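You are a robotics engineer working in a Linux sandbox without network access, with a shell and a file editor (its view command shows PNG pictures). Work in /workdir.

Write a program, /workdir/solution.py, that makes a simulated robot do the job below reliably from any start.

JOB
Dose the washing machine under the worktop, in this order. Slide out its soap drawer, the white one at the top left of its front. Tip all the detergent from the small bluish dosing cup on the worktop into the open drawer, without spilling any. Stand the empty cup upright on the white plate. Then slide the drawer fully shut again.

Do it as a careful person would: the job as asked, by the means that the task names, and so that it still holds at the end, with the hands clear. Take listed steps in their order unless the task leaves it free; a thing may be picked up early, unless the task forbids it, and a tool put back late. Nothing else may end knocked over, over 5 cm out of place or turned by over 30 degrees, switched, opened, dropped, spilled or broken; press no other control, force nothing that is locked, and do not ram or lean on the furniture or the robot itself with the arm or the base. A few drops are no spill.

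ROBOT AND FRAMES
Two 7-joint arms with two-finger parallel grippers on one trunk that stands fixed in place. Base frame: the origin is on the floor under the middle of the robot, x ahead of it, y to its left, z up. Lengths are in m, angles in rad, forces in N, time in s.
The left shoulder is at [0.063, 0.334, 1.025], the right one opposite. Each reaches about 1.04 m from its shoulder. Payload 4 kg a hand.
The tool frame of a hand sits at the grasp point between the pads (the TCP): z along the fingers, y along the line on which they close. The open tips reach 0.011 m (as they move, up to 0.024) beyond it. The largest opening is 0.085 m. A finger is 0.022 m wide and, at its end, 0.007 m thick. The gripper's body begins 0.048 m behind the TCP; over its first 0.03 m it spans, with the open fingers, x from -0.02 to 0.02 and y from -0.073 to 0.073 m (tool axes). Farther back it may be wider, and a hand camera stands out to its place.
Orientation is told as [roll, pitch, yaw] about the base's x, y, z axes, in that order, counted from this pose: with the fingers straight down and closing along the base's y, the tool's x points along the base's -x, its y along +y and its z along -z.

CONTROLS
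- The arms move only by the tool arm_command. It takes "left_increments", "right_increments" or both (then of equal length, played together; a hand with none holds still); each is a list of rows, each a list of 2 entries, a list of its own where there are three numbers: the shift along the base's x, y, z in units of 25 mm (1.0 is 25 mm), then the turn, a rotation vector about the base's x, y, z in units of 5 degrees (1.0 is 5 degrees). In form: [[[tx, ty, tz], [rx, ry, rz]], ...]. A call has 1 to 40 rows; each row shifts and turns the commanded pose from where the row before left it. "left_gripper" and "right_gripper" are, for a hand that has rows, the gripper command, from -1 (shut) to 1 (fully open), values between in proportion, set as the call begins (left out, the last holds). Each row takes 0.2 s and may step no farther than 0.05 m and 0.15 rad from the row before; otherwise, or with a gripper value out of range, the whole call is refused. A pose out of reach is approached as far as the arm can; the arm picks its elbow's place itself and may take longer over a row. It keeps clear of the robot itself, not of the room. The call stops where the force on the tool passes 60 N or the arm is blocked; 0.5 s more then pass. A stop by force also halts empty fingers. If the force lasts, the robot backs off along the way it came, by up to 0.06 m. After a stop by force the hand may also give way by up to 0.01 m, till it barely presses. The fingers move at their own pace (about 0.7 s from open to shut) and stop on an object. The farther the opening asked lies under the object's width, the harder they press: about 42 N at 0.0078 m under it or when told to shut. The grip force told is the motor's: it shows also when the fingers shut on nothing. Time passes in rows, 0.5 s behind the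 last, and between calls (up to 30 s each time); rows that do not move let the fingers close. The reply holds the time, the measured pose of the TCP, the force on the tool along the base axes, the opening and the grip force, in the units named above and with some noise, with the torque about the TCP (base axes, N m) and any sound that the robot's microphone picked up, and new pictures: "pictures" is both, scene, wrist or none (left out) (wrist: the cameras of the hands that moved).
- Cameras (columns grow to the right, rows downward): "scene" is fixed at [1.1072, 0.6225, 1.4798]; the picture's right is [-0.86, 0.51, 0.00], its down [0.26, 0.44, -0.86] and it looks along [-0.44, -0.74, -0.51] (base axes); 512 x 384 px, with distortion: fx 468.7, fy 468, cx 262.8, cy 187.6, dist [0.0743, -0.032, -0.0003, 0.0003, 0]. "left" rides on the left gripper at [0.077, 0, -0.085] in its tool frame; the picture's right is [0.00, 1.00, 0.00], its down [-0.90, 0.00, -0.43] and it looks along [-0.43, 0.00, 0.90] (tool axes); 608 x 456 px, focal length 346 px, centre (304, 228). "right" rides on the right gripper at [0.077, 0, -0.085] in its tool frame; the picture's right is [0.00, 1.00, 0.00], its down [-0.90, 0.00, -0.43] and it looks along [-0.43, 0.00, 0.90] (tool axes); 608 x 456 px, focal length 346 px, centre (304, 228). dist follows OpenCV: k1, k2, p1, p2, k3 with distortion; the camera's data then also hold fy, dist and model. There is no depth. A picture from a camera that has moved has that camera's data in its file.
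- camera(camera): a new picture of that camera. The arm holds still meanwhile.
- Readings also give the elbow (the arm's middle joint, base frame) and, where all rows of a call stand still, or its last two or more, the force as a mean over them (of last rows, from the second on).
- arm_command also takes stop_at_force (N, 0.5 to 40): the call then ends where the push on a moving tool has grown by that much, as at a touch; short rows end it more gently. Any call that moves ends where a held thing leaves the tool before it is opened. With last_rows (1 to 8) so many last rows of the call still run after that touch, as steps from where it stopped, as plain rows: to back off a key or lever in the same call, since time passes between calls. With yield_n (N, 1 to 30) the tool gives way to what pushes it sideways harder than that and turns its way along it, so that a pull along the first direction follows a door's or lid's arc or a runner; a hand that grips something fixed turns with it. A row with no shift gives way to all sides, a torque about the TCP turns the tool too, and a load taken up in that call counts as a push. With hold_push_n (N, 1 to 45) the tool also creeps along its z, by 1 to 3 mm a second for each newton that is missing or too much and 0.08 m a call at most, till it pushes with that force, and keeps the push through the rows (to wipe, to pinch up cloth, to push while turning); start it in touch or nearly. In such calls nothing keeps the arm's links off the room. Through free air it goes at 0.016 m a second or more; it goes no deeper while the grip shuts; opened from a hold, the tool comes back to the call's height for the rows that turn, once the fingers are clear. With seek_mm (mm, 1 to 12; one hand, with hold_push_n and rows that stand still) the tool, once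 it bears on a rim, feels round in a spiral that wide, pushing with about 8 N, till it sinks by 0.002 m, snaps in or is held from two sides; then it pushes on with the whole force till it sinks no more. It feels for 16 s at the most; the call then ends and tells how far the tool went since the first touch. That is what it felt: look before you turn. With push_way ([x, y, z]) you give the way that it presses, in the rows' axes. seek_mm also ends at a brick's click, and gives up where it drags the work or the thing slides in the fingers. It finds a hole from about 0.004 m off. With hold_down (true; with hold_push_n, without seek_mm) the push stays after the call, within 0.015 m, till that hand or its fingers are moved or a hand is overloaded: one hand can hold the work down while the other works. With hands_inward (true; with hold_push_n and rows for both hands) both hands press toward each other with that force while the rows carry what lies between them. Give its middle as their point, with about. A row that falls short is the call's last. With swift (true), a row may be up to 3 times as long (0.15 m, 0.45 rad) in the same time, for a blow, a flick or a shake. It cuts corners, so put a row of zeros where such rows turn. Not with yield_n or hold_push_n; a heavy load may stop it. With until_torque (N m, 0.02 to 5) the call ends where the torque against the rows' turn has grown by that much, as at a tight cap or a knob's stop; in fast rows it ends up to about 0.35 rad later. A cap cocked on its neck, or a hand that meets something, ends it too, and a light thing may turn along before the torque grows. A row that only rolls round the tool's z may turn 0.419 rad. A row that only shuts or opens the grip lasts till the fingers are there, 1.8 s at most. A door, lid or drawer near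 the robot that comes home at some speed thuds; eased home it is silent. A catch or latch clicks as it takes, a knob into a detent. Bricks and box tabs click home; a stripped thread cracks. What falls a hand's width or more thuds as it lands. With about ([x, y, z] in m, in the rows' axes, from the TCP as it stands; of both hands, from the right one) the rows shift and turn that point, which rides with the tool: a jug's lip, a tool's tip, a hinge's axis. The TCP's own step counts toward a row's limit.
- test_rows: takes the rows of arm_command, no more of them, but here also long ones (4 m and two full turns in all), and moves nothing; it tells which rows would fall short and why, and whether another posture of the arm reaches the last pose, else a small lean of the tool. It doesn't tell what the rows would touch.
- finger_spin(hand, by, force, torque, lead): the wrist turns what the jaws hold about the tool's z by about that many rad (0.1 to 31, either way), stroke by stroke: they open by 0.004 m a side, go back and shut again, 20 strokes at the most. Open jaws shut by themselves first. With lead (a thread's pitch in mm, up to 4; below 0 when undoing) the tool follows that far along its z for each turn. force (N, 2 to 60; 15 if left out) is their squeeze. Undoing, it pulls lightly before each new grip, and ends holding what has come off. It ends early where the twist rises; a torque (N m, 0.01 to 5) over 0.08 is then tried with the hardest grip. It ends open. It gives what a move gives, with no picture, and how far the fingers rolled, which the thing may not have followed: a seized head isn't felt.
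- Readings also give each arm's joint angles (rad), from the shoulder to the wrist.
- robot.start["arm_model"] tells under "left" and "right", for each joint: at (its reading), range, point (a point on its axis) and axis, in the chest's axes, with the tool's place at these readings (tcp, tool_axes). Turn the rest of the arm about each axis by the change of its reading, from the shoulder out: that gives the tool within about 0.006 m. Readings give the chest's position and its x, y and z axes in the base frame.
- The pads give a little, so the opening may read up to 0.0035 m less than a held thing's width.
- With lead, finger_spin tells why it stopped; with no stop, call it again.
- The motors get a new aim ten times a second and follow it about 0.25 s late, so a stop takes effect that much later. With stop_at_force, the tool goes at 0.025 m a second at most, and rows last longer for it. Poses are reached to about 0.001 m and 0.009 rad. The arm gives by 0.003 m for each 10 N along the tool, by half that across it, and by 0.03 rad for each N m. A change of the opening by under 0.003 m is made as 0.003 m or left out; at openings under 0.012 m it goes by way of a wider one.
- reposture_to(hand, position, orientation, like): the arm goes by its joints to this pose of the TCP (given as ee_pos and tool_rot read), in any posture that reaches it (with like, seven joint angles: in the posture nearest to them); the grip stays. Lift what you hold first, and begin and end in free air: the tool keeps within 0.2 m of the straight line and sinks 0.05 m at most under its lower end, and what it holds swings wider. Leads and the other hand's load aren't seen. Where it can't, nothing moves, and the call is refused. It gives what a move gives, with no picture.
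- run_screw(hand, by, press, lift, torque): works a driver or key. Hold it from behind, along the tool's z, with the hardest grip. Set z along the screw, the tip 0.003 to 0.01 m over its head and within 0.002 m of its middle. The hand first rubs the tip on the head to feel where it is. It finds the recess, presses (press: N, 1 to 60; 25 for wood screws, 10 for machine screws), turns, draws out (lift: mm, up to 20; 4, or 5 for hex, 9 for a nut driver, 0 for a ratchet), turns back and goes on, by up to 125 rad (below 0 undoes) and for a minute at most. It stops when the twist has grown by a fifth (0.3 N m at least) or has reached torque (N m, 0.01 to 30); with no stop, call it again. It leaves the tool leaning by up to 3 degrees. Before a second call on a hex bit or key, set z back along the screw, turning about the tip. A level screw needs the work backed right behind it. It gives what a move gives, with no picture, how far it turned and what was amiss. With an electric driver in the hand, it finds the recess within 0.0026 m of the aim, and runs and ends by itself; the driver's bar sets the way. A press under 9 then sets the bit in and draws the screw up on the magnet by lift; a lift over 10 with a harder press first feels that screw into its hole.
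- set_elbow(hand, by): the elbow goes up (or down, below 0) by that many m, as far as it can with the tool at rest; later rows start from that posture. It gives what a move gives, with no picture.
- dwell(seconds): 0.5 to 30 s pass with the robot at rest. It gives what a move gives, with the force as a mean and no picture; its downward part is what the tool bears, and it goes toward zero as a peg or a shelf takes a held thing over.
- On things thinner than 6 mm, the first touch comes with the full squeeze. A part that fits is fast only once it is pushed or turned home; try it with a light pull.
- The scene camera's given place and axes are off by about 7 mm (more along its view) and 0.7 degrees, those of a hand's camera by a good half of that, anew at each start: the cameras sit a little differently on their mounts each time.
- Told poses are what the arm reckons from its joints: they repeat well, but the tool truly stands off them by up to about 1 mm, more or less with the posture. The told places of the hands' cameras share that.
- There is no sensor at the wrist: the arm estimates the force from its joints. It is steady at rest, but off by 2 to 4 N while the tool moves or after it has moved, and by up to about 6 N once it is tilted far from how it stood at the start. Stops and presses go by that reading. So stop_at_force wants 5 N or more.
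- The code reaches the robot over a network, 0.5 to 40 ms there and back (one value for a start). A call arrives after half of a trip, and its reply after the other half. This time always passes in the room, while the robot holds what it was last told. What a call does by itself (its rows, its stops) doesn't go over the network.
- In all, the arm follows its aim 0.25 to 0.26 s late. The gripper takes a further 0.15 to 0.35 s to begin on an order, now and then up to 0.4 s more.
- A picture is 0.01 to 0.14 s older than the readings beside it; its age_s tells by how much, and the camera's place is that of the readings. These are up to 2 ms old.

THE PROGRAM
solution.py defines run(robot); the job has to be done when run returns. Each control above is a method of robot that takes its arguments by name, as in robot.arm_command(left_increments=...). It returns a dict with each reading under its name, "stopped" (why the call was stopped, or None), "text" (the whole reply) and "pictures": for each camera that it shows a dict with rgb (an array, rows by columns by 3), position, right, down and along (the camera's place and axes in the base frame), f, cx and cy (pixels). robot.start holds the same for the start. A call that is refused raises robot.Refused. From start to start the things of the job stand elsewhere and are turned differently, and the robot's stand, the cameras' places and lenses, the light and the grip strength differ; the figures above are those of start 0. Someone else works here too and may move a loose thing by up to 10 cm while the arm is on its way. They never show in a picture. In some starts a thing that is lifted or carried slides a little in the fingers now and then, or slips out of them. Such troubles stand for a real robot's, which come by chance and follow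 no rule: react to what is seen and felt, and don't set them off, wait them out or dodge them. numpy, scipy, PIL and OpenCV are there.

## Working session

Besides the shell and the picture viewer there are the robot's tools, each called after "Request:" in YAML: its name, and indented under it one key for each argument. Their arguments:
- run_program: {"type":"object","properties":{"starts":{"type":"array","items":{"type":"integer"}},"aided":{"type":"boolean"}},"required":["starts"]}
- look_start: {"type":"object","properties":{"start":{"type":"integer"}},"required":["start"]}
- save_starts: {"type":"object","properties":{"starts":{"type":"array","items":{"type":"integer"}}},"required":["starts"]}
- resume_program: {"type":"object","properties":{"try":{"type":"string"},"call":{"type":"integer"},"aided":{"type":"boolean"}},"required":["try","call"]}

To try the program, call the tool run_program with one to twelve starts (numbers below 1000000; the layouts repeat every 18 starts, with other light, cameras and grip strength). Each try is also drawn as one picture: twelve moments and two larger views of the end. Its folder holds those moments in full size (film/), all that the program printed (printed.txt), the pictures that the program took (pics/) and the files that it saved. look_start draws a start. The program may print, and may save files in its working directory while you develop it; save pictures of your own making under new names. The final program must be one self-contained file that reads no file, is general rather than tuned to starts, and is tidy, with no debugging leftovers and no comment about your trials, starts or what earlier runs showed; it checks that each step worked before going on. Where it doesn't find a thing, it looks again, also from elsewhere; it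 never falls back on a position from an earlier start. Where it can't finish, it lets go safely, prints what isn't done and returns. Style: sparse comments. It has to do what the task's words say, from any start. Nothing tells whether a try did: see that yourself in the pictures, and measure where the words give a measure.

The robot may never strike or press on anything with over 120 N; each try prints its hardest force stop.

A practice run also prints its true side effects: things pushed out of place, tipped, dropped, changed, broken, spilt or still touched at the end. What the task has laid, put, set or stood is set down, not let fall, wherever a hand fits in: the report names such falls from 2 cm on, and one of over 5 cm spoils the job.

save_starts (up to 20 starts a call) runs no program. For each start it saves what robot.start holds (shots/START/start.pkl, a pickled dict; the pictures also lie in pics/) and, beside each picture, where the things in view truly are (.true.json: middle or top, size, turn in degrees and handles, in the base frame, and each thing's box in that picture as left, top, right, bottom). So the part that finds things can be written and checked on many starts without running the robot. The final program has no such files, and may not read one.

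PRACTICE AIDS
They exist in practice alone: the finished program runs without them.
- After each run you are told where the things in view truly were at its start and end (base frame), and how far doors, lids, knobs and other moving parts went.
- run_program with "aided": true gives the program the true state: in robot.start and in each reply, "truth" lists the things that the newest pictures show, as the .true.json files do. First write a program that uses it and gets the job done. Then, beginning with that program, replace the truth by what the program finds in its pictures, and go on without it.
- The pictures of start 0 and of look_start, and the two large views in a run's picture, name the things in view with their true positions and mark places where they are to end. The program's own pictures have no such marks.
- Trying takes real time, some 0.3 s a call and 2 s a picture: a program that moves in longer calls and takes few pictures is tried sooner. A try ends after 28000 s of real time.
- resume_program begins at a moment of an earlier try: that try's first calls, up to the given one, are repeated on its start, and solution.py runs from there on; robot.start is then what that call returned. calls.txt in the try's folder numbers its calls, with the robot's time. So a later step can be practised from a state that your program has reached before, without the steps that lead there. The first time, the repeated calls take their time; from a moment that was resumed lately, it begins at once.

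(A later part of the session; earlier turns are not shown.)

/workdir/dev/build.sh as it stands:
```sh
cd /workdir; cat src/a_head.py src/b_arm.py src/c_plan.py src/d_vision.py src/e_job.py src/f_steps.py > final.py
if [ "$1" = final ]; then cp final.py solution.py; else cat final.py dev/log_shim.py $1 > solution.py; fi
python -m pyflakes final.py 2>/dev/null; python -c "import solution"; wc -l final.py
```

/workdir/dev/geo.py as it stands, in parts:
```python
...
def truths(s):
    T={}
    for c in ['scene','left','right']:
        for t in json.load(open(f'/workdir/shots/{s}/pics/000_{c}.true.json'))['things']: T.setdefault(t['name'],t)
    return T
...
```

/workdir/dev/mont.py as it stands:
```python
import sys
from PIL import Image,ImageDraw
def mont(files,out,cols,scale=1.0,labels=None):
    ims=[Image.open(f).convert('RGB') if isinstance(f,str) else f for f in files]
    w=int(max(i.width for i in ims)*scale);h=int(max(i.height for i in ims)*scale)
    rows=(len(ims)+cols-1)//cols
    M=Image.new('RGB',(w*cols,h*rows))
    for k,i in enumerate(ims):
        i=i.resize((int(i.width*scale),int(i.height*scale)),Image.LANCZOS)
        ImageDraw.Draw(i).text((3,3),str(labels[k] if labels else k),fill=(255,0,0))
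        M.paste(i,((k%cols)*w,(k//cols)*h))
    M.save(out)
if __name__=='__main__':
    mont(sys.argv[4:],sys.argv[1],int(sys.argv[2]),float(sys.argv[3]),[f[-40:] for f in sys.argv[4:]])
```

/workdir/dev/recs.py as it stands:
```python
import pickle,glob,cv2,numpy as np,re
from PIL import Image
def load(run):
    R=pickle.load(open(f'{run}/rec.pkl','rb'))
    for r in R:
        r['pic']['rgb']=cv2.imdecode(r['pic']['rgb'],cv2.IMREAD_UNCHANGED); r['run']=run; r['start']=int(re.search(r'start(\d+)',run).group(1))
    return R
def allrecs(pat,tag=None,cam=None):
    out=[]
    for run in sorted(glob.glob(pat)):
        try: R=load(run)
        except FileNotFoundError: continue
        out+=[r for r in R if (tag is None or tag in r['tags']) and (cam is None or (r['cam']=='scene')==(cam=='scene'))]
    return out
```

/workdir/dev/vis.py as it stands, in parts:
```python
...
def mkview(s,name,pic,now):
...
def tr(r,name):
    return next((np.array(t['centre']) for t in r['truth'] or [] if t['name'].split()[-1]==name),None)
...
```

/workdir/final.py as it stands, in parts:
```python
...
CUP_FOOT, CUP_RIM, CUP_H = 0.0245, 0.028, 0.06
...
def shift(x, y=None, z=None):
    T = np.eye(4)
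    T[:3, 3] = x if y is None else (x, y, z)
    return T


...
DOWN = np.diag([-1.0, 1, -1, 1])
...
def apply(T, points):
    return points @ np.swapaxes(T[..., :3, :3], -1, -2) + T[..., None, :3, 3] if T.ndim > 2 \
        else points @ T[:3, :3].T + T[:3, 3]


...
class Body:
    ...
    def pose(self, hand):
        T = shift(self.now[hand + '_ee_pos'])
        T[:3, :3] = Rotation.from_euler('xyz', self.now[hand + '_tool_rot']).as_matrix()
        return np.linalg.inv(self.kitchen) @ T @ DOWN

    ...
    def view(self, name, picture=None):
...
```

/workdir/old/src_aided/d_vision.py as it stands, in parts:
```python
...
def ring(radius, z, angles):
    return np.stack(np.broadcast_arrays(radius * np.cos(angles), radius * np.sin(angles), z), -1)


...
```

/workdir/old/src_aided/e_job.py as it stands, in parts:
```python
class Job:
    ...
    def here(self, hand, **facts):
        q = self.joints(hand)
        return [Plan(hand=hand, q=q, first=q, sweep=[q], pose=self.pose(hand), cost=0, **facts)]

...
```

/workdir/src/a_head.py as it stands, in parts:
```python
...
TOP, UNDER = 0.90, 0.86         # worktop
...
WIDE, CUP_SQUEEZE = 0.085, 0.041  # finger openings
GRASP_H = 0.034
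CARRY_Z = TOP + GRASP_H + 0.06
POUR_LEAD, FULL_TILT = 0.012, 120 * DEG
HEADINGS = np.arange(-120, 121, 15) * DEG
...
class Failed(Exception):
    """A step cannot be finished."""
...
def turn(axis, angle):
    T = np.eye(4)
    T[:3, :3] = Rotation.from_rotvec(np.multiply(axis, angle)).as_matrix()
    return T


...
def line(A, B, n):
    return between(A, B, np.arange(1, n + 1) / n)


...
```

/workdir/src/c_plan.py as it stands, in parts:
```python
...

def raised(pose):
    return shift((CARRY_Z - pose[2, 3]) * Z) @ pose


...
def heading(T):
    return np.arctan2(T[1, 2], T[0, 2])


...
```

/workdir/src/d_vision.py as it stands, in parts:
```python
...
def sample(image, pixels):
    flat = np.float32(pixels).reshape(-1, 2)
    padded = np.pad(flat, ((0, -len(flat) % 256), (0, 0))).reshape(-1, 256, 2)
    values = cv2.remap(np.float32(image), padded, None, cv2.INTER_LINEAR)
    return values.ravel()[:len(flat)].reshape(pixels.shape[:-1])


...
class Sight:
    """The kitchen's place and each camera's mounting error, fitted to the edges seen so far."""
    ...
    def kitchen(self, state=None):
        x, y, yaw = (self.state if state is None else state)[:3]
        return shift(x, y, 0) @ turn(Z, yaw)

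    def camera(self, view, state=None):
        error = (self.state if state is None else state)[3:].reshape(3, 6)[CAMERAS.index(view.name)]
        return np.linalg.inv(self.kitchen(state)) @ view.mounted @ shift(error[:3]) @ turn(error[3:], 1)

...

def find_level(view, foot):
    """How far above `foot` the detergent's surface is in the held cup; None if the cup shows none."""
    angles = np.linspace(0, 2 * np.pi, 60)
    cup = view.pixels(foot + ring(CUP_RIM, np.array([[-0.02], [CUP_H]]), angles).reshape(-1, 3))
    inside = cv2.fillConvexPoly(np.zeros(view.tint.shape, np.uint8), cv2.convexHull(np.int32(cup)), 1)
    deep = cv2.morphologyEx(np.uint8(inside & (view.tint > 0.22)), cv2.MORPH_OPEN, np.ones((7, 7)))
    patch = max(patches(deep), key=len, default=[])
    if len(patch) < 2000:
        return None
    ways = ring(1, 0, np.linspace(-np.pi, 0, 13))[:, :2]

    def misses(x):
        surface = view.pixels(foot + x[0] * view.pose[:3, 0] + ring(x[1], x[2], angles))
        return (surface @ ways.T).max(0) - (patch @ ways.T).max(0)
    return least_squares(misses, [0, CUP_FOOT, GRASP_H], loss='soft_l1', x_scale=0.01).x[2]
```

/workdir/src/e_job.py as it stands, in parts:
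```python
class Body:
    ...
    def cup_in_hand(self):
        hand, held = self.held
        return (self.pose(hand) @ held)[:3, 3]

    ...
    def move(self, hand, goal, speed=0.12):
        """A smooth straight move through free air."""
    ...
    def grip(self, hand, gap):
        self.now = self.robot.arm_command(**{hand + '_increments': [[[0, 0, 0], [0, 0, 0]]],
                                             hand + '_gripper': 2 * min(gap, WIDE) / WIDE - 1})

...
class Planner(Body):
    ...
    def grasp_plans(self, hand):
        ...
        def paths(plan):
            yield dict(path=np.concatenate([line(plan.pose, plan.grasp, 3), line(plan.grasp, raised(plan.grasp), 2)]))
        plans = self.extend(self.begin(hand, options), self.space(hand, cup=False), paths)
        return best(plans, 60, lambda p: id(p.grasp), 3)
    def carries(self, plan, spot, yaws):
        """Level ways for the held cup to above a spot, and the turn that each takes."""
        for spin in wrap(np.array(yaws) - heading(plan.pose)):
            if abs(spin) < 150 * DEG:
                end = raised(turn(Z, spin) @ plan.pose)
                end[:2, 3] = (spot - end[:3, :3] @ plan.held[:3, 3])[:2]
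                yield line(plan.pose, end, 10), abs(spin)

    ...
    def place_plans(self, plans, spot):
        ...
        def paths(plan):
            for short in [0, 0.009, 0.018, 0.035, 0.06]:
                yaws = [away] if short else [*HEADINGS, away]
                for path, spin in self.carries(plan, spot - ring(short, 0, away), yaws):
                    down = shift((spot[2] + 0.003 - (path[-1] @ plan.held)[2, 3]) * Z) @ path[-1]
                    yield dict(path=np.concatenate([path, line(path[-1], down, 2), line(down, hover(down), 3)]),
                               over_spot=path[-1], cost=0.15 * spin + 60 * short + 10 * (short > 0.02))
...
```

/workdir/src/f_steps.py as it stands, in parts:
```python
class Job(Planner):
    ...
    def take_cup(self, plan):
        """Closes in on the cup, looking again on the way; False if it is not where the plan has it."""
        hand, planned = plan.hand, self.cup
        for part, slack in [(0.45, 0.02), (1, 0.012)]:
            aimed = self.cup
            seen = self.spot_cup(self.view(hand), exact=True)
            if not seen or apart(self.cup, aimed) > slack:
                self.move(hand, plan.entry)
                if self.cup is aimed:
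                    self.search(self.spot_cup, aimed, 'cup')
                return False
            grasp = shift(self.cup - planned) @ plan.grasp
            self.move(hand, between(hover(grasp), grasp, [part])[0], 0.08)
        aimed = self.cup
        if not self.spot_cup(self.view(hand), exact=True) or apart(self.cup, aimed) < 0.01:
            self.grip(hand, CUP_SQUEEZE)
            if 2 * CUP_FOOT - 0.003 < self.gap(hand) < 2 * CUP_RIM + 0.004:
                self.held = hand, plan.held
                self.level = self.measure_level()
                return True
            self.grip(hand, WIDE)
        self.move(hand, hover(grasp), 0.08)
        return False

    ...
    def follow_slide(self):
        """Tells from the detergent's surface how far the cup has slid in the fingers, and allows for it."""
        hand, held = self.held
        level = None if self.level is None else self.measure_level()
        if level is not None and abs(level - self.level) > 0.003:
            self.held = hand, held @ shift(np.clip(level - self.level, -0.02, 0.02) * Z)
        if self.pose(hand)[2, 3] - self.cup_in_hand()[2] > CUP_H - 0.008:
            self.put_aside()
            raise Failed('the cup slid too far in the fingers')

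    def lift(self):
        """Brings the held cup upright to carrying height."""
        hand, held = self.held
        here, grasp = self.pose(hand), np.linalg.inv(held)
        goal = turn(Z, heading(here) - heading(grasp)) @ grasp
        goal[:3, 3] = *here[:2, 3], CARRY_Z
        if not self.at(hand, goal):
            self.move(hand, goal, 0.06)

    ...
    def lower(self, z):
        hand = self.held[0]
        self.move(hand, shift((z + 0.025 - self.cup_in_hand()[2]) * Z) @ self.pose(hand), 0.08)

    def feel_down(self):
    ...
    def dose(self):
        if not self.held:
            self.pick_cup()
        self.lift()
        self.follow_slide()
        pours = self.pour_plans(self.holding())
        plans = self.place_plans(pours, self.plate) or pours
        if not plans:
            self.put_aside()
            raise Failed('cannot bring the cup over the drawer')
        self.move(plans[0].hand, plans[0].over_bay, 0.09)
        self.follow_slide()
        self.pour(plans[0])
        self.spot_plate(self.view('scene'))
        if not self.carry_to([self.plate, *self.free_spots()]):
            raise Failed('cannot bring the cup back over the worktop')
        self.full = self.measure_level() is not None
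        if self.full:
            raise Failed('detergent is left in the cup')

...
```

View /tmp/m.png

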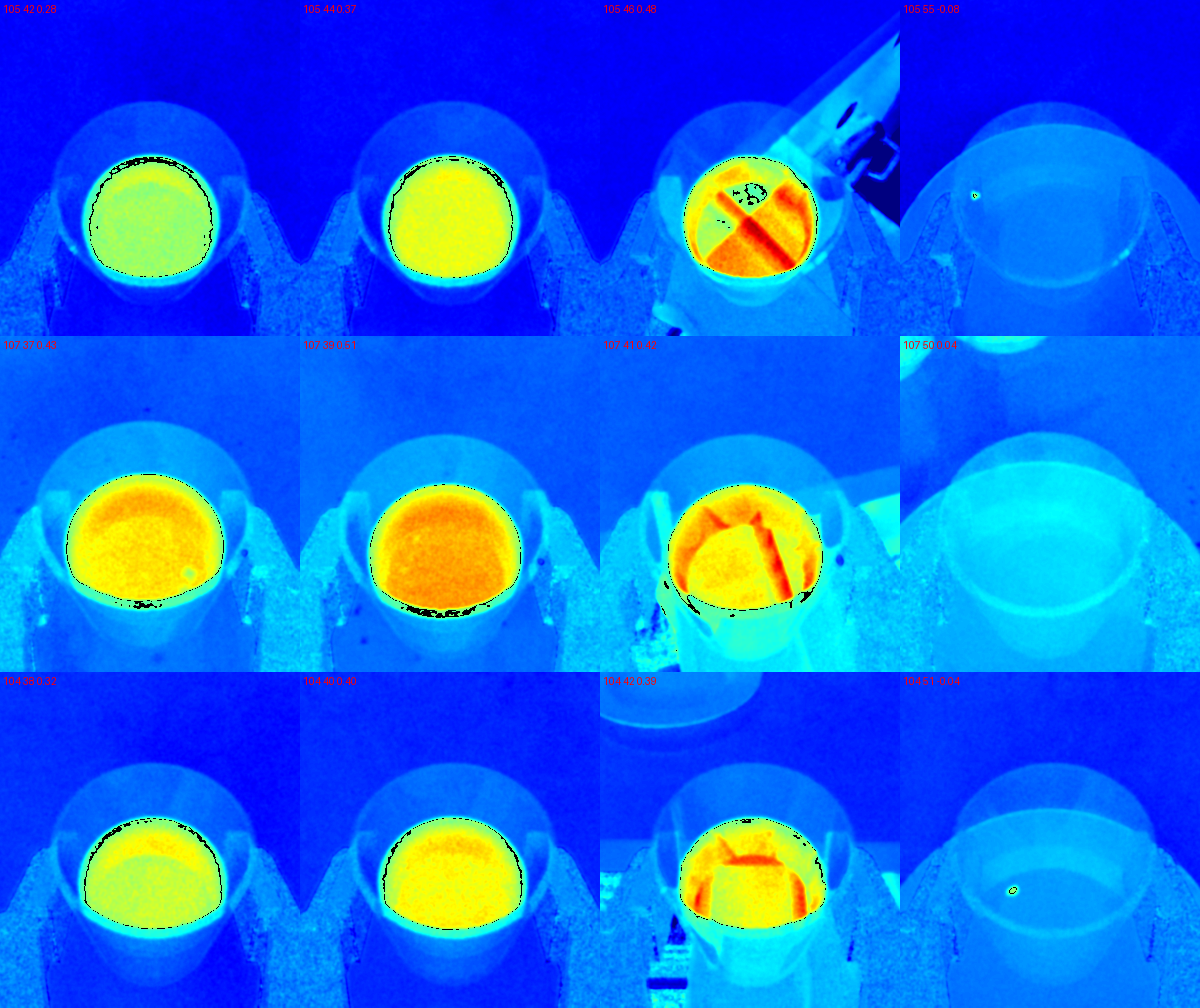

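```bash
cd /workdir && python - <<'EOF'
p='src/d_vision.py'; s=open(p).read()
s=s[:s.index('def find_level')]+'''def find_level(view, foot):
    """How far above `foot` the detergent's far edge is in the held cup; None if the cup shows none."""
    heights, away = np.arange(-0.015, 0.07, 0.0005), np.arctan2(*(foot - view.pose[:3, 3])[1::-1])
    pixels = view.pixels(foot + ring(CUP_FOOT, heights[:, None], away + np.linspace(-0.6, 0.6, 15)))
    tint, light = sample(view.tint, pixels), np.log(sample(view.light, pixels))
    edge = np.minimum(tint[:-8] - tint[8:], light[8:] - light[:-8]).mean(1)
    return heights[np.argmax(edge) + 4] if edge.max() > 0.1 else None
'''
open(p,'w').write(s)
EOF
cat > /tmp/t8.py <<'EOF'
exec(open('/workdir/dev/vis.py').read())
import glob,inspect
src=open('/workdir/src/d_vision.py').read(); exec(src[src.index('def find_level'):].replace("return heights[np.argmax(edge) + 4] if edge.max() > 0.1 else None","return heights[np.argmax(edge) + 4], edge.max()"))
def tool(r,inv):
    h=r['cam']; T=shift(r['now'][h+'_ee_pos']); T[:3,:3]=Rotation.from_euler('xyz',r['now'][h+'_tool_rot']).as_matrix(); return inv@T@DOWN
for run in sorted(glob.glob('/workdir/runs/0[01][0-9]_*')):
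    if int(run.split('/')[-1][:3])<8: continue
    out=[];held=None
    for r in load(run):
        if not r['held'] or r['cam']=='scene': continue
        if 'state' in r:
            if 'measure_level' not in r['tags']: continue
            S=Sight([0,0,0]); S.state=r['state']
        else: K=r['kitchen']; S=Sight([*K[:2,3],np.arctan2(K[1,0],K[0,0])])
        held=r['held'][1] if held is None else held
        v=mkview(r['start'],r['cam'],r['pic'],r['now']); v.pose=S.camera(v); inv=np.linalg.inv(S.kitchen()); F=tool(r,inv)@held
        if F[2,2]<0.9: continue
        h,e=find_level(v,F[:3,3]); t=tr(r,'cup')
        out.append(f'{h*1e3:.1f}/{e:.2f}'+(f'[{(apply(inv,t)[2]-0.03-F[2,3])*1e3:.0f}]' if t is not None else ''))
    print(run[-9:],*out)
EOF
python /tmp/t8.py
```

```text
8_start10 27.5/0.26[0] 27.0/0.27[0]
8_start11 35.5/0.26[-0] 36.0/0.27[-1]
08_start2 28.0/0.33[-0] 28.0/0.28[-0] 17.5/0.01[-1] 17.0/0.01[-1] -5.5/0.05[-0]
08_start3 37.0/0.36[-1] 28.0/0.34[-9]
08_start4 43.5/0.32[0] 42.5/0.29[0] 41.0/-0.00[0] 41.5/-0.01[0] 60.5/0.01[1]
08_start9 34.5/0.33[-1] 35.0/0.34[-1]
09_start0 35.0/0.20[0] 35.0/0.21[0] -6.0/0.06[-0] -6.0/0.06[-0] 48.0/0.01[-0]
09_start1 41.0/0.31[-1] 41.0/0.30[-0] 14.5/0.13[6] 15.0/0.12[6]
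9_start12 37.5/0.37[-0] 38.0/0.34[0] 18.5/0.02[-0] 18.0/0.01[-0] 1.5/0.07[-1]
9_start13 31.0/0.19[-0] 29.5/0.18[-1] 1.0/0.05[1] 1.5/0.04[1] 47.0/0.01[-0]
9_start14 35.0/0.24[1] 34.5/0.22[1] -3.0/0.05[2] -3.0/0.05[2] 47.5/0.01[1]
9_start15 30.5/0.29[-1] 32.0/0.22[-0] 30.5/0.00[-1] 30.5/0.01[-1] 63.0/0.01[-0]
9_start16 31.0/0.22[0] 30.5/0.23[-0] -4.0/0.04[-1] -4.5/0.04[-1] 58.0/0.01[0]
9_start17 26.0/0.31[-1] 26.0/0.32[-0] 1.0/0.02[-0] 0.5/0.02[-0] 46.0/0.01[0]
09_start5 35.0/0.34[-1] 35.5/0.35[-0] -4.5/0.17[-0] -4.5/0.17[-0] -3.5/0.07[-1]
09_start6 33.0/0.27[-0] 32.0/0.31[-0] -0.5/0.04[-0] -1.5/0.04[-0] 49.5/0.01[-0]
09_start7 38.0/0.35[-0] 37.5/0.36[-0] -5.0/0.04[0] -5.0/0.04[0] 47.5/0.01[5]
09_start8 28.0/0.35[0] 27.5/0.36[0] 6.5/0.06[0] 6.5/0.06[0] 62.5/0.02[-0]
_start100 35.0/0.34 35.0/0.35 34.5/0.35
_start101 34.0/0.22 34.5/0.23 33.5/0.24
_start102 36.0/0.30 35.5/0.30 36.0/0.31 -2.0/0.06
_start103 31.0/0.35 30.5/0.37 31.0/0.37 65.0/0.02
_start104 35.0/0.33 35.0/0.36 34.5/0.35 45.0/0.01
_start105 29.5/0.34 30.0/0.36 30.0/0.29 64.5/0.03
_start106 30.0/0.35 29.5/0.37 31.0/0.36 65.5/0.02
_start107 37.0/0.34 30.5/0.35 30.5/0.36 49.0/0.01
_start108 30.0/0.27 30.0/0.30 30.5/0.31 52.0/0.01
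_start109 37.0/0.34 31.5/0.35 31.5/0.35 56.0/0.03
_start110 27.5/0.35 27.0/0.37 26.5/0.29 48.5/0.01
_start111 30.5/0.35 30.5/0.36 29.5/0.36 63.0/0.03
```

```bash
cd /workdir && python - <<'EOF'
p='src/d_vision.py'; s=open(p).read()
s=s.replace("edge.max() > 0.1 else","edge.max() > 0.12 else")
open(p,'w').write(s)
p='src/a_head.py'; s=open(p).read()
s=s.replace("""GRASP_H = 0.034
CARRY_Z = TOP + GRASP_H + 0.06
""","""GRASP_H, CARRY_Z = 0.034, TOP + 0.045
""")
open(p,'w').write(s)
p='src/c_plan.py'; s=open(p).read()
s=s.replace("""def raised(pose):
    return shift((CARRY_Z - pose[2, 3]) * Z) @ pose
""","""def foot_at(z, pose, held):
    \"\"\"The tool pose raised or lowered so that the held cup's foot is at z.\"\"\"
    return shift((z - (pose @ held)[2, 3]) * Z) @ pose
""")
open(p,'w').write(s)
p='src/e_job.py'; s=open(p).read()
s=s.replace("""            yield dict(path=np.concatenate([line(plan.pose, plan.grasp, 3), line(plan.grasp, raised(plan.grasp), 2)]))
""","""            up = foot_at(CARRY_Z, plan.grasp, plan.held)
            yield dict(path=np.concatenate([line(plan.pose, plan.grasp, 3), line(plan.grasp, up, 2)]))
""")
s=s.replace("end = raised(turn(Z, spin) @ plan.pose)","end = foot_at(CARRY_Z, turn(Z, spin) @ plan.pose, plan.held)")
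s=s.replace("down = shift((spot[2] + 0.003 - (path[-1] @ plan.held)[2, 3]) * Z) @ path[-1]","down = foot_at(spot[2] + 0.003, path[-1], plan.held)")
open(p,'w').write(s)
p='src/f_steps.py'; s=open(p).read()
s=s.replace("""        goal = turn(Z, heading(here) - heading(grasp)) @ grasp
        goal[:3, 3] = *here[:2, 3], CARRY_Z
""","""        goal = foot_at(CARRY_Z, turn(Z, heading(here) - heading(grasp)) @ grasp, held)
        goal[:2, 3] = here[:2, 3]
""")
s=s.replace("""        hand = self.held[0]
        self.move(hand, shift((z + 0.025 - self.cup_in_hand()[2]) * Z) @ self.pose(hand), 0.08)
""","""        hand, held = self.held
        self.move(hand, foot_at(z + 0.022, self.pose(hand), held), 0.08)
""")
s=s.replace("abs(level - self.level) > 0.003","abs(level - self.level) > 0.002")
s=s.replace("""        self.follow_slide()
        pours =""","""        self.follow_slide()
        self.lift()
        pours =""")
open(p,'w').write(s)
EOF
python - <<'EOF'
import sys; sys.path.insert(0,'/workdir/dev')
from geo import truths
import numpy as np
T=[[*truths(s)['detergent dosing cup']['centre'][:2],*truths(s)['white side plate']['centre'][:2]] for s in range(18)]
open('/workdir/dev/fault_shim.py','w').write('''

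# ---- practice faults ----
_T = np.array(%s)
_PLAN = {FAULTS}
_J3 = Job
class Job(_J3):
    faults = None
    def hit(s, name):
        f = s.faults or {}
        if name in f:
            v = f.pop(name); print('FAULT', name, v); s.robot.out('   # FAULT', name, v); return v
    def survey(s):
        super().survey()
        k = int(np.argmin(np.linalg.norm(_T - np.r_[apply(s.kitchen, s.cup)[:2], apply(s.kitchen, s.plate)[:2]], axis=1)))
        s.faults = dict(_PLAN.get(k, {})); s.blind = 0
    def view(s, name, picture=None):
        v = super().view(name, picture)
        if name == 'scene' and getattr(s, 'blind', 0) > 0:
            s.blind -= 1; v.clear *= 0
        return v
    def grasp_plans(s, hand):
        v = s.hit('cup')
        if v: s.cup = s.cup + [v[0], v[1], 0]; s.blind = v[2]
        v = s.hit('cup_late')
        if v: s.cup = s.cup + [v[0], v[1], 0]; s.skip = v[2]
        return super().grasp_plans(hand)
    def spot_cup(s, view, exact=False):
        if exact and getattr(s, 'skip', 0) > 0: s.skip -= 1; return True
        return super().spot_cup(view, exact)
    def carry_to(s, spots):
        if len(spots) > 1 and spots[0] is s.plate:
            v = s.hit('plate')
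            if v: s.plate = spots[0] = s.plate + [v[0], v[1], 0]; s.blind = v[2]
            v = s.hit('plate_late')
            if v: s.plate = spots[0] = s.plate + [v[0], v[1], 0]; s.skip_p = v[2]
        if len(spots) == 1 and s.hit('reach'): return False
        return super().carry_to(spots)
    def plate_stays(s, aimed, slack):
        if getattr(s, 'skip_p', 0) > 0: s.skip_p -= 1; return True
        return super().plate_stays(aimed, slack)
    def lift(s):
        v = s.hit('slip')
        if v:
            h = s.held[0]; s.move(h, shift(v * Z) @ s.pose(h)); s.grip(h, 0.06)
            g, s.held = s.held, None
            s.move(h, shift(0.04 * Z) @ s.pose(h)); s.grip(h, CUP_SQUEEZE); s.held = g
            s.slide(h, 0.002 * Z, 0.01)
        return super().lift()
    def slide(s, hand, by, step, **o):
        if step == 0.008 and s.opening > 0.05 and s.hit('handle'):
            s.grip(hand, 0.05); super().slide(hand, -0.035 * X, 0.01); s.grip(hand, 0); by = by * 0.35
        return super().slide(hand, by, step, **o)
    def measure_level(s):
        if s.level is None and s.held and s.pose(s.held[0])[2, 3] > 0.96 and s.hit('left'): return 0.005
        return super().measure_level()
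    def check_stands(s, hand):
        if s.hit('check'): raise Failed('injected')
        return super().check_stands(hand)
''' % np.round(T,3).tolist())
EOF
cat > dev/fault.sh <<'EOF'
cd /workdir; python - "$1" <<'E'
import sys
open('/tmp/fault.py','w').write(open('/workdir/dev/fault_shim.py').read().replace('FAULTS',sys.argv[1])+(sys.argv[2] if len(sys.argv)>2 else ''))
E
[ -n "$2" ] && cat $2 >> /tmp/fault.py
bash dev/build.sh /tmp/fault.py
EOF
bash dev/fault.sh "0:dict(cup=(0.1,0,1),plate=(0.1,0,2)), 1:dict(cup=(0,0.1,1),plate=(0,-0.1,2)), 2:dict(slip=0.015,reach=1), 3:dict(handle=1,check=1), 4:dict(cup_late=(0.07,0.05,1),plate_late=(0.08,0.05,1),left=1), 5:dict(cup_late=(0,0.06,2),plate_late=(-0.05,0.08,2))"
```

```text
1283 final.py
```

Request:
run_program:
  starts: [0,1,2,3,4,5]

```text
start 0: the program ran to its end; ended at 268 s after 125 calls; force stops 0; side effects: none; picture: runs/013_start0/film.png
truly, at the start (base frame, m): washing machine soap drawer middle [0.687, -0.117, 0.77], slid to 0.0 (shut 0.0, open 0.2); detergent dosing cup middle [0.841, -0.177, 0.93], turned -151.0 degrees; white side plate middle [0.968, -0.006, 0.91], turned -37.0 degrees; washing machine program dial middle [0.497, -0.179, 0.776], turned to -0.0 degrees (shut 0.0, open 315.0); washing machine power button middle [0.395, -0.292, 0.76], slid to -0.0 (shut 0.0, open 0.002); washing machine start button middle [0.32, -0.366, 0.76], slid to -0.0 (shut 0.0, open 0.002)
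truly, at the end (base frame, m): washing machine soap drawer middle [0.687, -0.117, 0.77], slid to -0.0 (shut 0.0, open 0.2); detergent dosing cup middle [0.969, -0.006, 0.935], turned -106.0 degrees; white side plate middle [0.968, -0.006, 0.91], turned -37.0 degrees; washing machine program dial middle [0.497, -0.179, 0.776], turned to -0.0 degrees (shut 0.0, open 315.0); dishwasher start key middle [0.564, 0.278, 0.75], slid to -0.0 (shut 0.0, open 0.003); washing machine door middle [0.497, -0.189, 0.442], turned to 0.0 degrees (shut 0.0, open 130.0)
truly, parts that move: washing machine soap drawer slides from 0 (shut) to 200 (open) mm: 0 at the start, 0 to 180.1 on the way, -0 at the end; washing machine program dial turns from 0 (shut) to 315 (open) degrees: -0 at the start, -0 to -0 on the way, -0 at the end; washing machine power button slides from 0 (shut) to 2 (open) mm: -0 at the start, -0 to -0 on the way, -0 at the end; washing machine start button slides from 0 (shut) to 2 (open) mm: -0 at the start, -0 to -0 on the way, -0 at the end; dishwasher start key slides from 0 (shut) to 3 (open) mm: -0 at the start, -0 to -0 on the way, -0 at the end; dishwasher programme key slides from 0 (shut) to 3 (open) mm: -0 at the start, -0 to -0 on the way, -0 at the end; washing machine door turns from 0 (shut) to 130 (open) degrees: 0 at the start, 0 to 0 on the way, 0 at the end
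FAULT cup (0.1, 0, 1)
FAULT plate (0.1, 0, 2)
Trying again: cannot reach the middle of the plate.
Trying again: cannot reach the middle of the plate.
Done.

start 1: the program ran to its end; ended at 292 s after 84 calls; force stops 0; side effects: none; picture: runs/013_start1/film.png
truly, at the start (base frame, m): washing machine soap drawer middle [0.723, -0.082, 0.77], slid to 0.0 (shut 0.0, open 0.2); detergent dosing cup middle [0.617, -0.215, 0.93], turned -67.0 degrees; white side plate middle [0.844, -0.276, 0.91], turned -4.0 degrees; washing machine power button middle [0.43, -0.257, 0.76], slid to -0.0 (shut 0.0, open 0.002); washing machine program dial middle [0.532, -0.143, 0.776], turned to -0.0 degrees (shut 0.0, open 315.0); washing machine start button middle [0.356, -0.331, 0.76], slid to -0.0 (shut 0.0, open 0.002)
truly, at the end (base frame, m): washing machine soap drawer middle [0.596, 0.045, 0.77], slid to 0.1798 (shut 0.0, open 0.2); detergent dosing cup middle [0.586, -0.238, 0.93], turned -67.0 degrees; washing machine soap drawer inside top [0.643, 0.06, 0.741], turned -135.0 degrees; white side plate middle [0.844, -0.276, 0.91], turned -4.0 degrees; washing machine program dial middle [0.532, -0.143, 0.776], turned to -0.0 degrees (shut 0.0, open 315.0); washing machine power button middle [0.43, -0.257, 0.76], slid to -0.0 (shut 0.0, open 0.002)
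truly, parts that move: washing machine soap drawer slides from 0 (shut) to 200 (open) mm: 0 at the start, 0 to 179.8 on the way, 179.8 at the end; washing machine power button slides from 0 (shut) to 2 (open) mm: -0 at the start, -0 to -0 on the way, -0 at the end; washing machine program dial turns from 0 (shut) to 315 (open) degrees: -0 at the start, -0 to -0 on the way, -0 at the end; washing machine start button slides from 0 (shut) to 2 (open) mm: -0 at the start, -0 to -0 on the way, -0 at the end; dishwasher start key slides from 0 (shut) to 3 (open) mm: -0 at the start, -0 to -0 on the way, -0 at the end; washing machine door turns from 0 (shut) to 130 (open) degrees: 0 at the start, 0 to 0 on the way, 0 at the end
FAULT cup (0, 0.1, 1)
FAULT plate (0, -0.1, 2)
Trying again: the left hand did not get where it was sent.
Trying again: the left hand did not get where it was sent.
Trying again: the left hand did not get where it was sent.
Stopped: the left hand did not get where it was sent. Not done: pour the detergent, stand the cup on the plate, shut the drawer.

start 2: the program ran to its end; ended at 252 s after 113 calls; force stops 0; side effects: none; picture: runs/013_start2/film.png
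truly, at the start (base frame, m): washing machine soap drawer middle [0.669, 0.403, 0.77], slid to 0.0 (shut 0.0, open 0.2); detergent dosing cup middle [0.647, 0.174, 0.93], turned -156.0 degrees; white side plate middle [0.717, 0.764, 0.91], turned 133.0 degrees; washing machine power button middle [0.586, 0.072, 0.76], slid to -0.0 (shut 0.0, open 0.002); dishwasher start key middle [0.303, 0.595, 0.75], slid to -0.0 (shut 0.0, open 0.003); washing machine start button middle [0.586, -0.033, 0.76], slid to -0.0 (shut 0.0, open 0.002); washing machine program dial middle [0.578, 0.225, 0.776], turned to -0.0 degrees (shut 0.0, open 315.0); dishwasher programme key middle [0.303, 0.665, 0.75], slid to -0.0 (shut 0.0, open 0.003)
truly, at the end (base frame, m): washing machine soap drawer middle [0.669, 0.403, 0.77], slid to -0.0 (shut 0.0, open 0.2); detergent dosing cup middle [0.719, 0.756, 0.935], turned -113.0 degrees; white side plate middle [0.717, 0.764, 0.91], turned 133.0 degrees; dishwasher start key middle [0.303, 0.595, 0.75], slid to -0.0 (shut 0.0, open 0.003); dishwasher programme key middle [0.303, 0.665, 0.75], slid to -0.0 (shut 0.0, open 0.003); washing machine door middle [0.585, 0.218, 0.442], turned to 0.0 degrees (shut 0.0, open 130.0)
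truly, parts that move: washing machine soap drawer slides from 0 (shut) to 200 (open) mm: 0 at the start, 0 to 179.3 on the way, -0 at the end; washing machine power button slides from 0 (shut) to 2 (open) mm: -0 at the start, -0 to -0 on the way, -0 at the end; dishwasher start key slides from 0 (shut) to 3 (open) mm: -0 at the start, -0 to -0 on the way, -0 at the end; washing machine start button slides from 0 (shut) to 2 (open) mm: -0 at the start, -0 to -0 on the way, -0 at the end; washing machine program dial turns from 0 (shut) to 315 (open) degrees: -0 at the start, -0 to -0 on the way, -0 at the end; dishwasher programme key slides from 0 (shut) to 3 (open) mm: -0 at the start, -0 to -0 on the way, -0 at the end; washing machine door turns from 0 (shut) to 130 (open) degrees: 0 at the start, 0 to 0 on the way, 0 at the end; oven door turns from 0 (shut) to 88 (open) degrees: -0 at the start, -0 to -0 on the way, -0 at the end
FAULT slip 0.015
Trying again: the cup slipped out of the fingers.
FAULT reach 1
Trying again: cannot reach the middle of the plate.
Done.

start 3: the program ran to its end; ended at 256 s after 123 calls; force stops 0; side effects: none; picture: runs/013_start3/film.png
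truly, at the start (base frame, m): washing machine soap drawer middle [0.669, 0.103, 0.77], slid to 0.0 (shut 0.0, open 0.2); detergent dosing cup middle [0.619, -0.239, 0.93], turned -129.0 degrees; white side plate middle [0.83, 0.299, 0.91], turned -21.0 degrees; washing machine program dial middle [0.578, -0.075, 0.776], turned to -0.0 degrees (shut 0.0, open 315.0); washing machine power button middle [0.586, -0.228, 0.76], slid to -0.0 (shut 0.0, open 0.002); dishwasher start key middle [0.303, 0.296, 0.75], slid to -0.0 (shut 0.0, open 0.003); dishwasher programme key middle [0.303, 0.365, 0.75], slid to -0.0 (shut 0.0, open 0.003); washing machine start button middle [0.586, -0.332, 0.76], slid to -0.0 (shut 0.0, open 0.002)
truly, at the end (base frame, m): washing machine soap drawer middle [0.669, 0.103, 0.77], slid to -0.0 (shut 0.0, open 0.2); detergent dosing cup middle [0.826, 0.296, 0.935], turned -52.0 degrees; white side plate middle [0.83, 0.299, 0.91], turned -21.0 degrees; washing machine program dial middle [0.578, -0.075, 0.776], turned to -0.0 degrees (shut 0.0, open 315.0); right moth orchid middle [1.046, 0.506, 1.165], turned -90.0 degrees; plant saucer middle [1.08, 0.535, 0.908], turned -90.0 degrees; washing machine door middle [0.585, -0.082, 0.442], turned to 0.0 degrees (shut 0.0, open 130.0)
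truly, parts that move: washing machine soap drawer slides from 0 (shut) to 200 (open) mm: 0 at the start, 0 to 177.5 on the way, -0 at the end; washing machine program dial turns from 0 (shut) to 315 (open) degrees: -0 at the start, -0 to -0 on the way, -0 at the end; washing machine power button slides from 0 (shut) to 2 (open) mm: -0 at the start, -0 to -0 on the way, -0 at the end; dishwasher start key slides from 0 (shut) to 3 (open) mm: -0 at the start, -0 to -0 on the way, -0 at the end; dishwasher programme key slides from 0 (shut) to 3 (open) mm: -0 at the start, -0 to -0 on the way, -0 at the end; washing machine start button slides from 0 (shut) to 2 (open) mm: -0 at the start, -0 to -0 on the way, -0 at the end; washing machine door turns from 0 (shut) to 130 (open) degrees: 0 at the start, 0 to 0 on the way, 0 at the end; dishwasher upper rack slides from 0 (shut) to 380 (open) mm: 0 at the start, 0 to 0 on the way, 0 at the end
FAULT handle 1
Trying again: the handle did not stay in the fingers.
FAULT check 1
Trying again: injected.
Done.

start 4: the program ran to its end; ended at 253 s after 96 calls; force stops 0; side effects: none; picture: runs/013_start4/film.png
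truly, at the start (base frame, m): washing machine soap drawer middle [0.758, -0.188, 0.77], slid to 0.0 (shut 0.0, open 0.2); detergent dosing cup middle [0.729, -0.464, 0.93], turned 18.0 degrees; white side plate middle [0.918, -0.089, 0.91], turned 28.0 degrees
truly, at the end (base frame, m): washing machine soap drawer middle [0.758, -0.188, 0.77], slid to -0.0 (shut 0.0, open 0.2); detergent dosing cup middle [0.916, -0.09, 0.935], turned 68.0 degrees; white side plate middle [0.918, -0.089, 0.91], turned 28.0 degrees; washing machine program dial middle [0.568, -0.249, 0.776], turned to -0.0 degrees (shut 0.0, open 315.0); dishwasher start key middle [0.635, 0.207, 0.75], slid to -0.0 (shut 0.0, open 0.003); dishwasher programme key middle [0.685, 0.257, 0.75], slid to -0.0 (shut 0.0, open 0.003); washing machine power button middle [0.466, -0.363, 0.76], slid to -0.0 (shut 0.0, open 0.002); washing machine door middle [0.568, -0.26, 0.442], turned to 0.0 degrees (shut 0.0, open 130.0)
truly, parts that move: washing machine soap drawer slides from 0 (shut) to 200 (open) mm: 0 at the start, 0 to 179.2 on the way, -0 at the end; washing machine program dial turns from 0 (shut) to 315 (open) degrees: -0 at the start, -0 to -0 on the way, -0 at the end; washing machine power button slides from 0 (shut) to 2 (open) mm: -0 at the start, -0 to -0 on the way, -0 at the end; dishwasher start key slides from 0 (shut) to 3 (open) mm: -0 at the start, -0 to -0 on the way, -0 at the end; dishwasher programme key slides from 0 (shut) to 3 (open) mm: -0 at the start, -0 to -0 on the way, -0 at the end; washing machine start button slides from 0 (shut) to 2 (open) mm: -0 at the start, -0 to -0 on the way, -0 at the end; washing machine door turns from 0 (shut) to 130 (open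) degrees: 0 at the start, 0 to 0 on the way, 0 at the end
FAULT cup_late (0.07, 0.05, 1)
FAULT plate_late (0.08, 0.05, 1)
FAULT left 1
Trying again: detergent is left in the cup.
Trying again: felt nothing under the cup.
Trying again: the right hand did not get where it was sent.
Done.

start 5: the program ran to its end; ended at 178 s after 81 calls; force stops 0; side effects: none; picture: runs/013_start5/film.png
truly, at the start (base frame, m): washing machine soap drawer middle [0.966, -0.091, 0.77], slid to 0.0 (shut 0.0, open 0.2); detergent dosing cup middle [0.875, -0.062, 0.93], turned 159.0 degrees; white side plate middle [0.701, 0.354, 0.91], turned -118.0 degrees; dishwasher programme key middle [0.521, -0.164, 0.75], slid to -0.0 (shut 0.0, open 0.003); dishwasher start key middle [0.571, -0.214, 0.75], slid to -0.0 (shut 0.0, open 0.003)
truly, at the end (base frame, m): washing machine soap drawer middle [0.966, -0.091, 0.77], slid to -0.0 (shut 0.0, open 0.2); detergent dosing cup middle [0.697, 0.354, 0.935], turned 150.0 degrees; white side plate middle [0.701, 0.354, 0.91], turned -117.0 degrees; washing machine program dial middle [1.027, -0.281, 0.776], turned to -0.0 degrees (shut 0.0, open 315.0); dishwasher start key middle [0.571, -0.214, 0.75], slid to -0.0 (shut 0.0, open 0.003); dishwasher programme key middle [0.521, -0.164, 0.75], slid to -0.0 (shut 0.0, open 0.003); washing machine door middle [1.038, -0.281, 0.442], turned to 0.0 degrees (shut 0.0, open 130.0)
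truly, parts that move: washing machine soap drawer slides from 0 (shut) to 200 (open) mm: 0 at the start, 0 to 180.3 on the way, -0 at the end; dishwasher programme key slides from 0 (shut) to 3 (open) mm: -0 at the start, -0 to -0 on the way, -0 at the end; dishwasher start key slides from 0 (shut) to 3 (open) mm: -0 at the start, -0 to -0 on the way, -0 at the end; washing machine program dial turns from 0 (shut) to 315 (open) degrees: -0 at the start, -0 to -0 on the way, -0 at the end; washing machine power button slides from 0 (shut) to 2 (open) mm: -0 at the start, -0 to -0 on the way, -0 at the end; washing machine door turns from 0 (shut) to 130 (open) degrees: 0 at the start, 0 to 0 on the way, 0 at the end
FAULT cup_late (0, 0.06, 2)
FAULT plate_late (-0.05, 0.08, 2)
Done.
```

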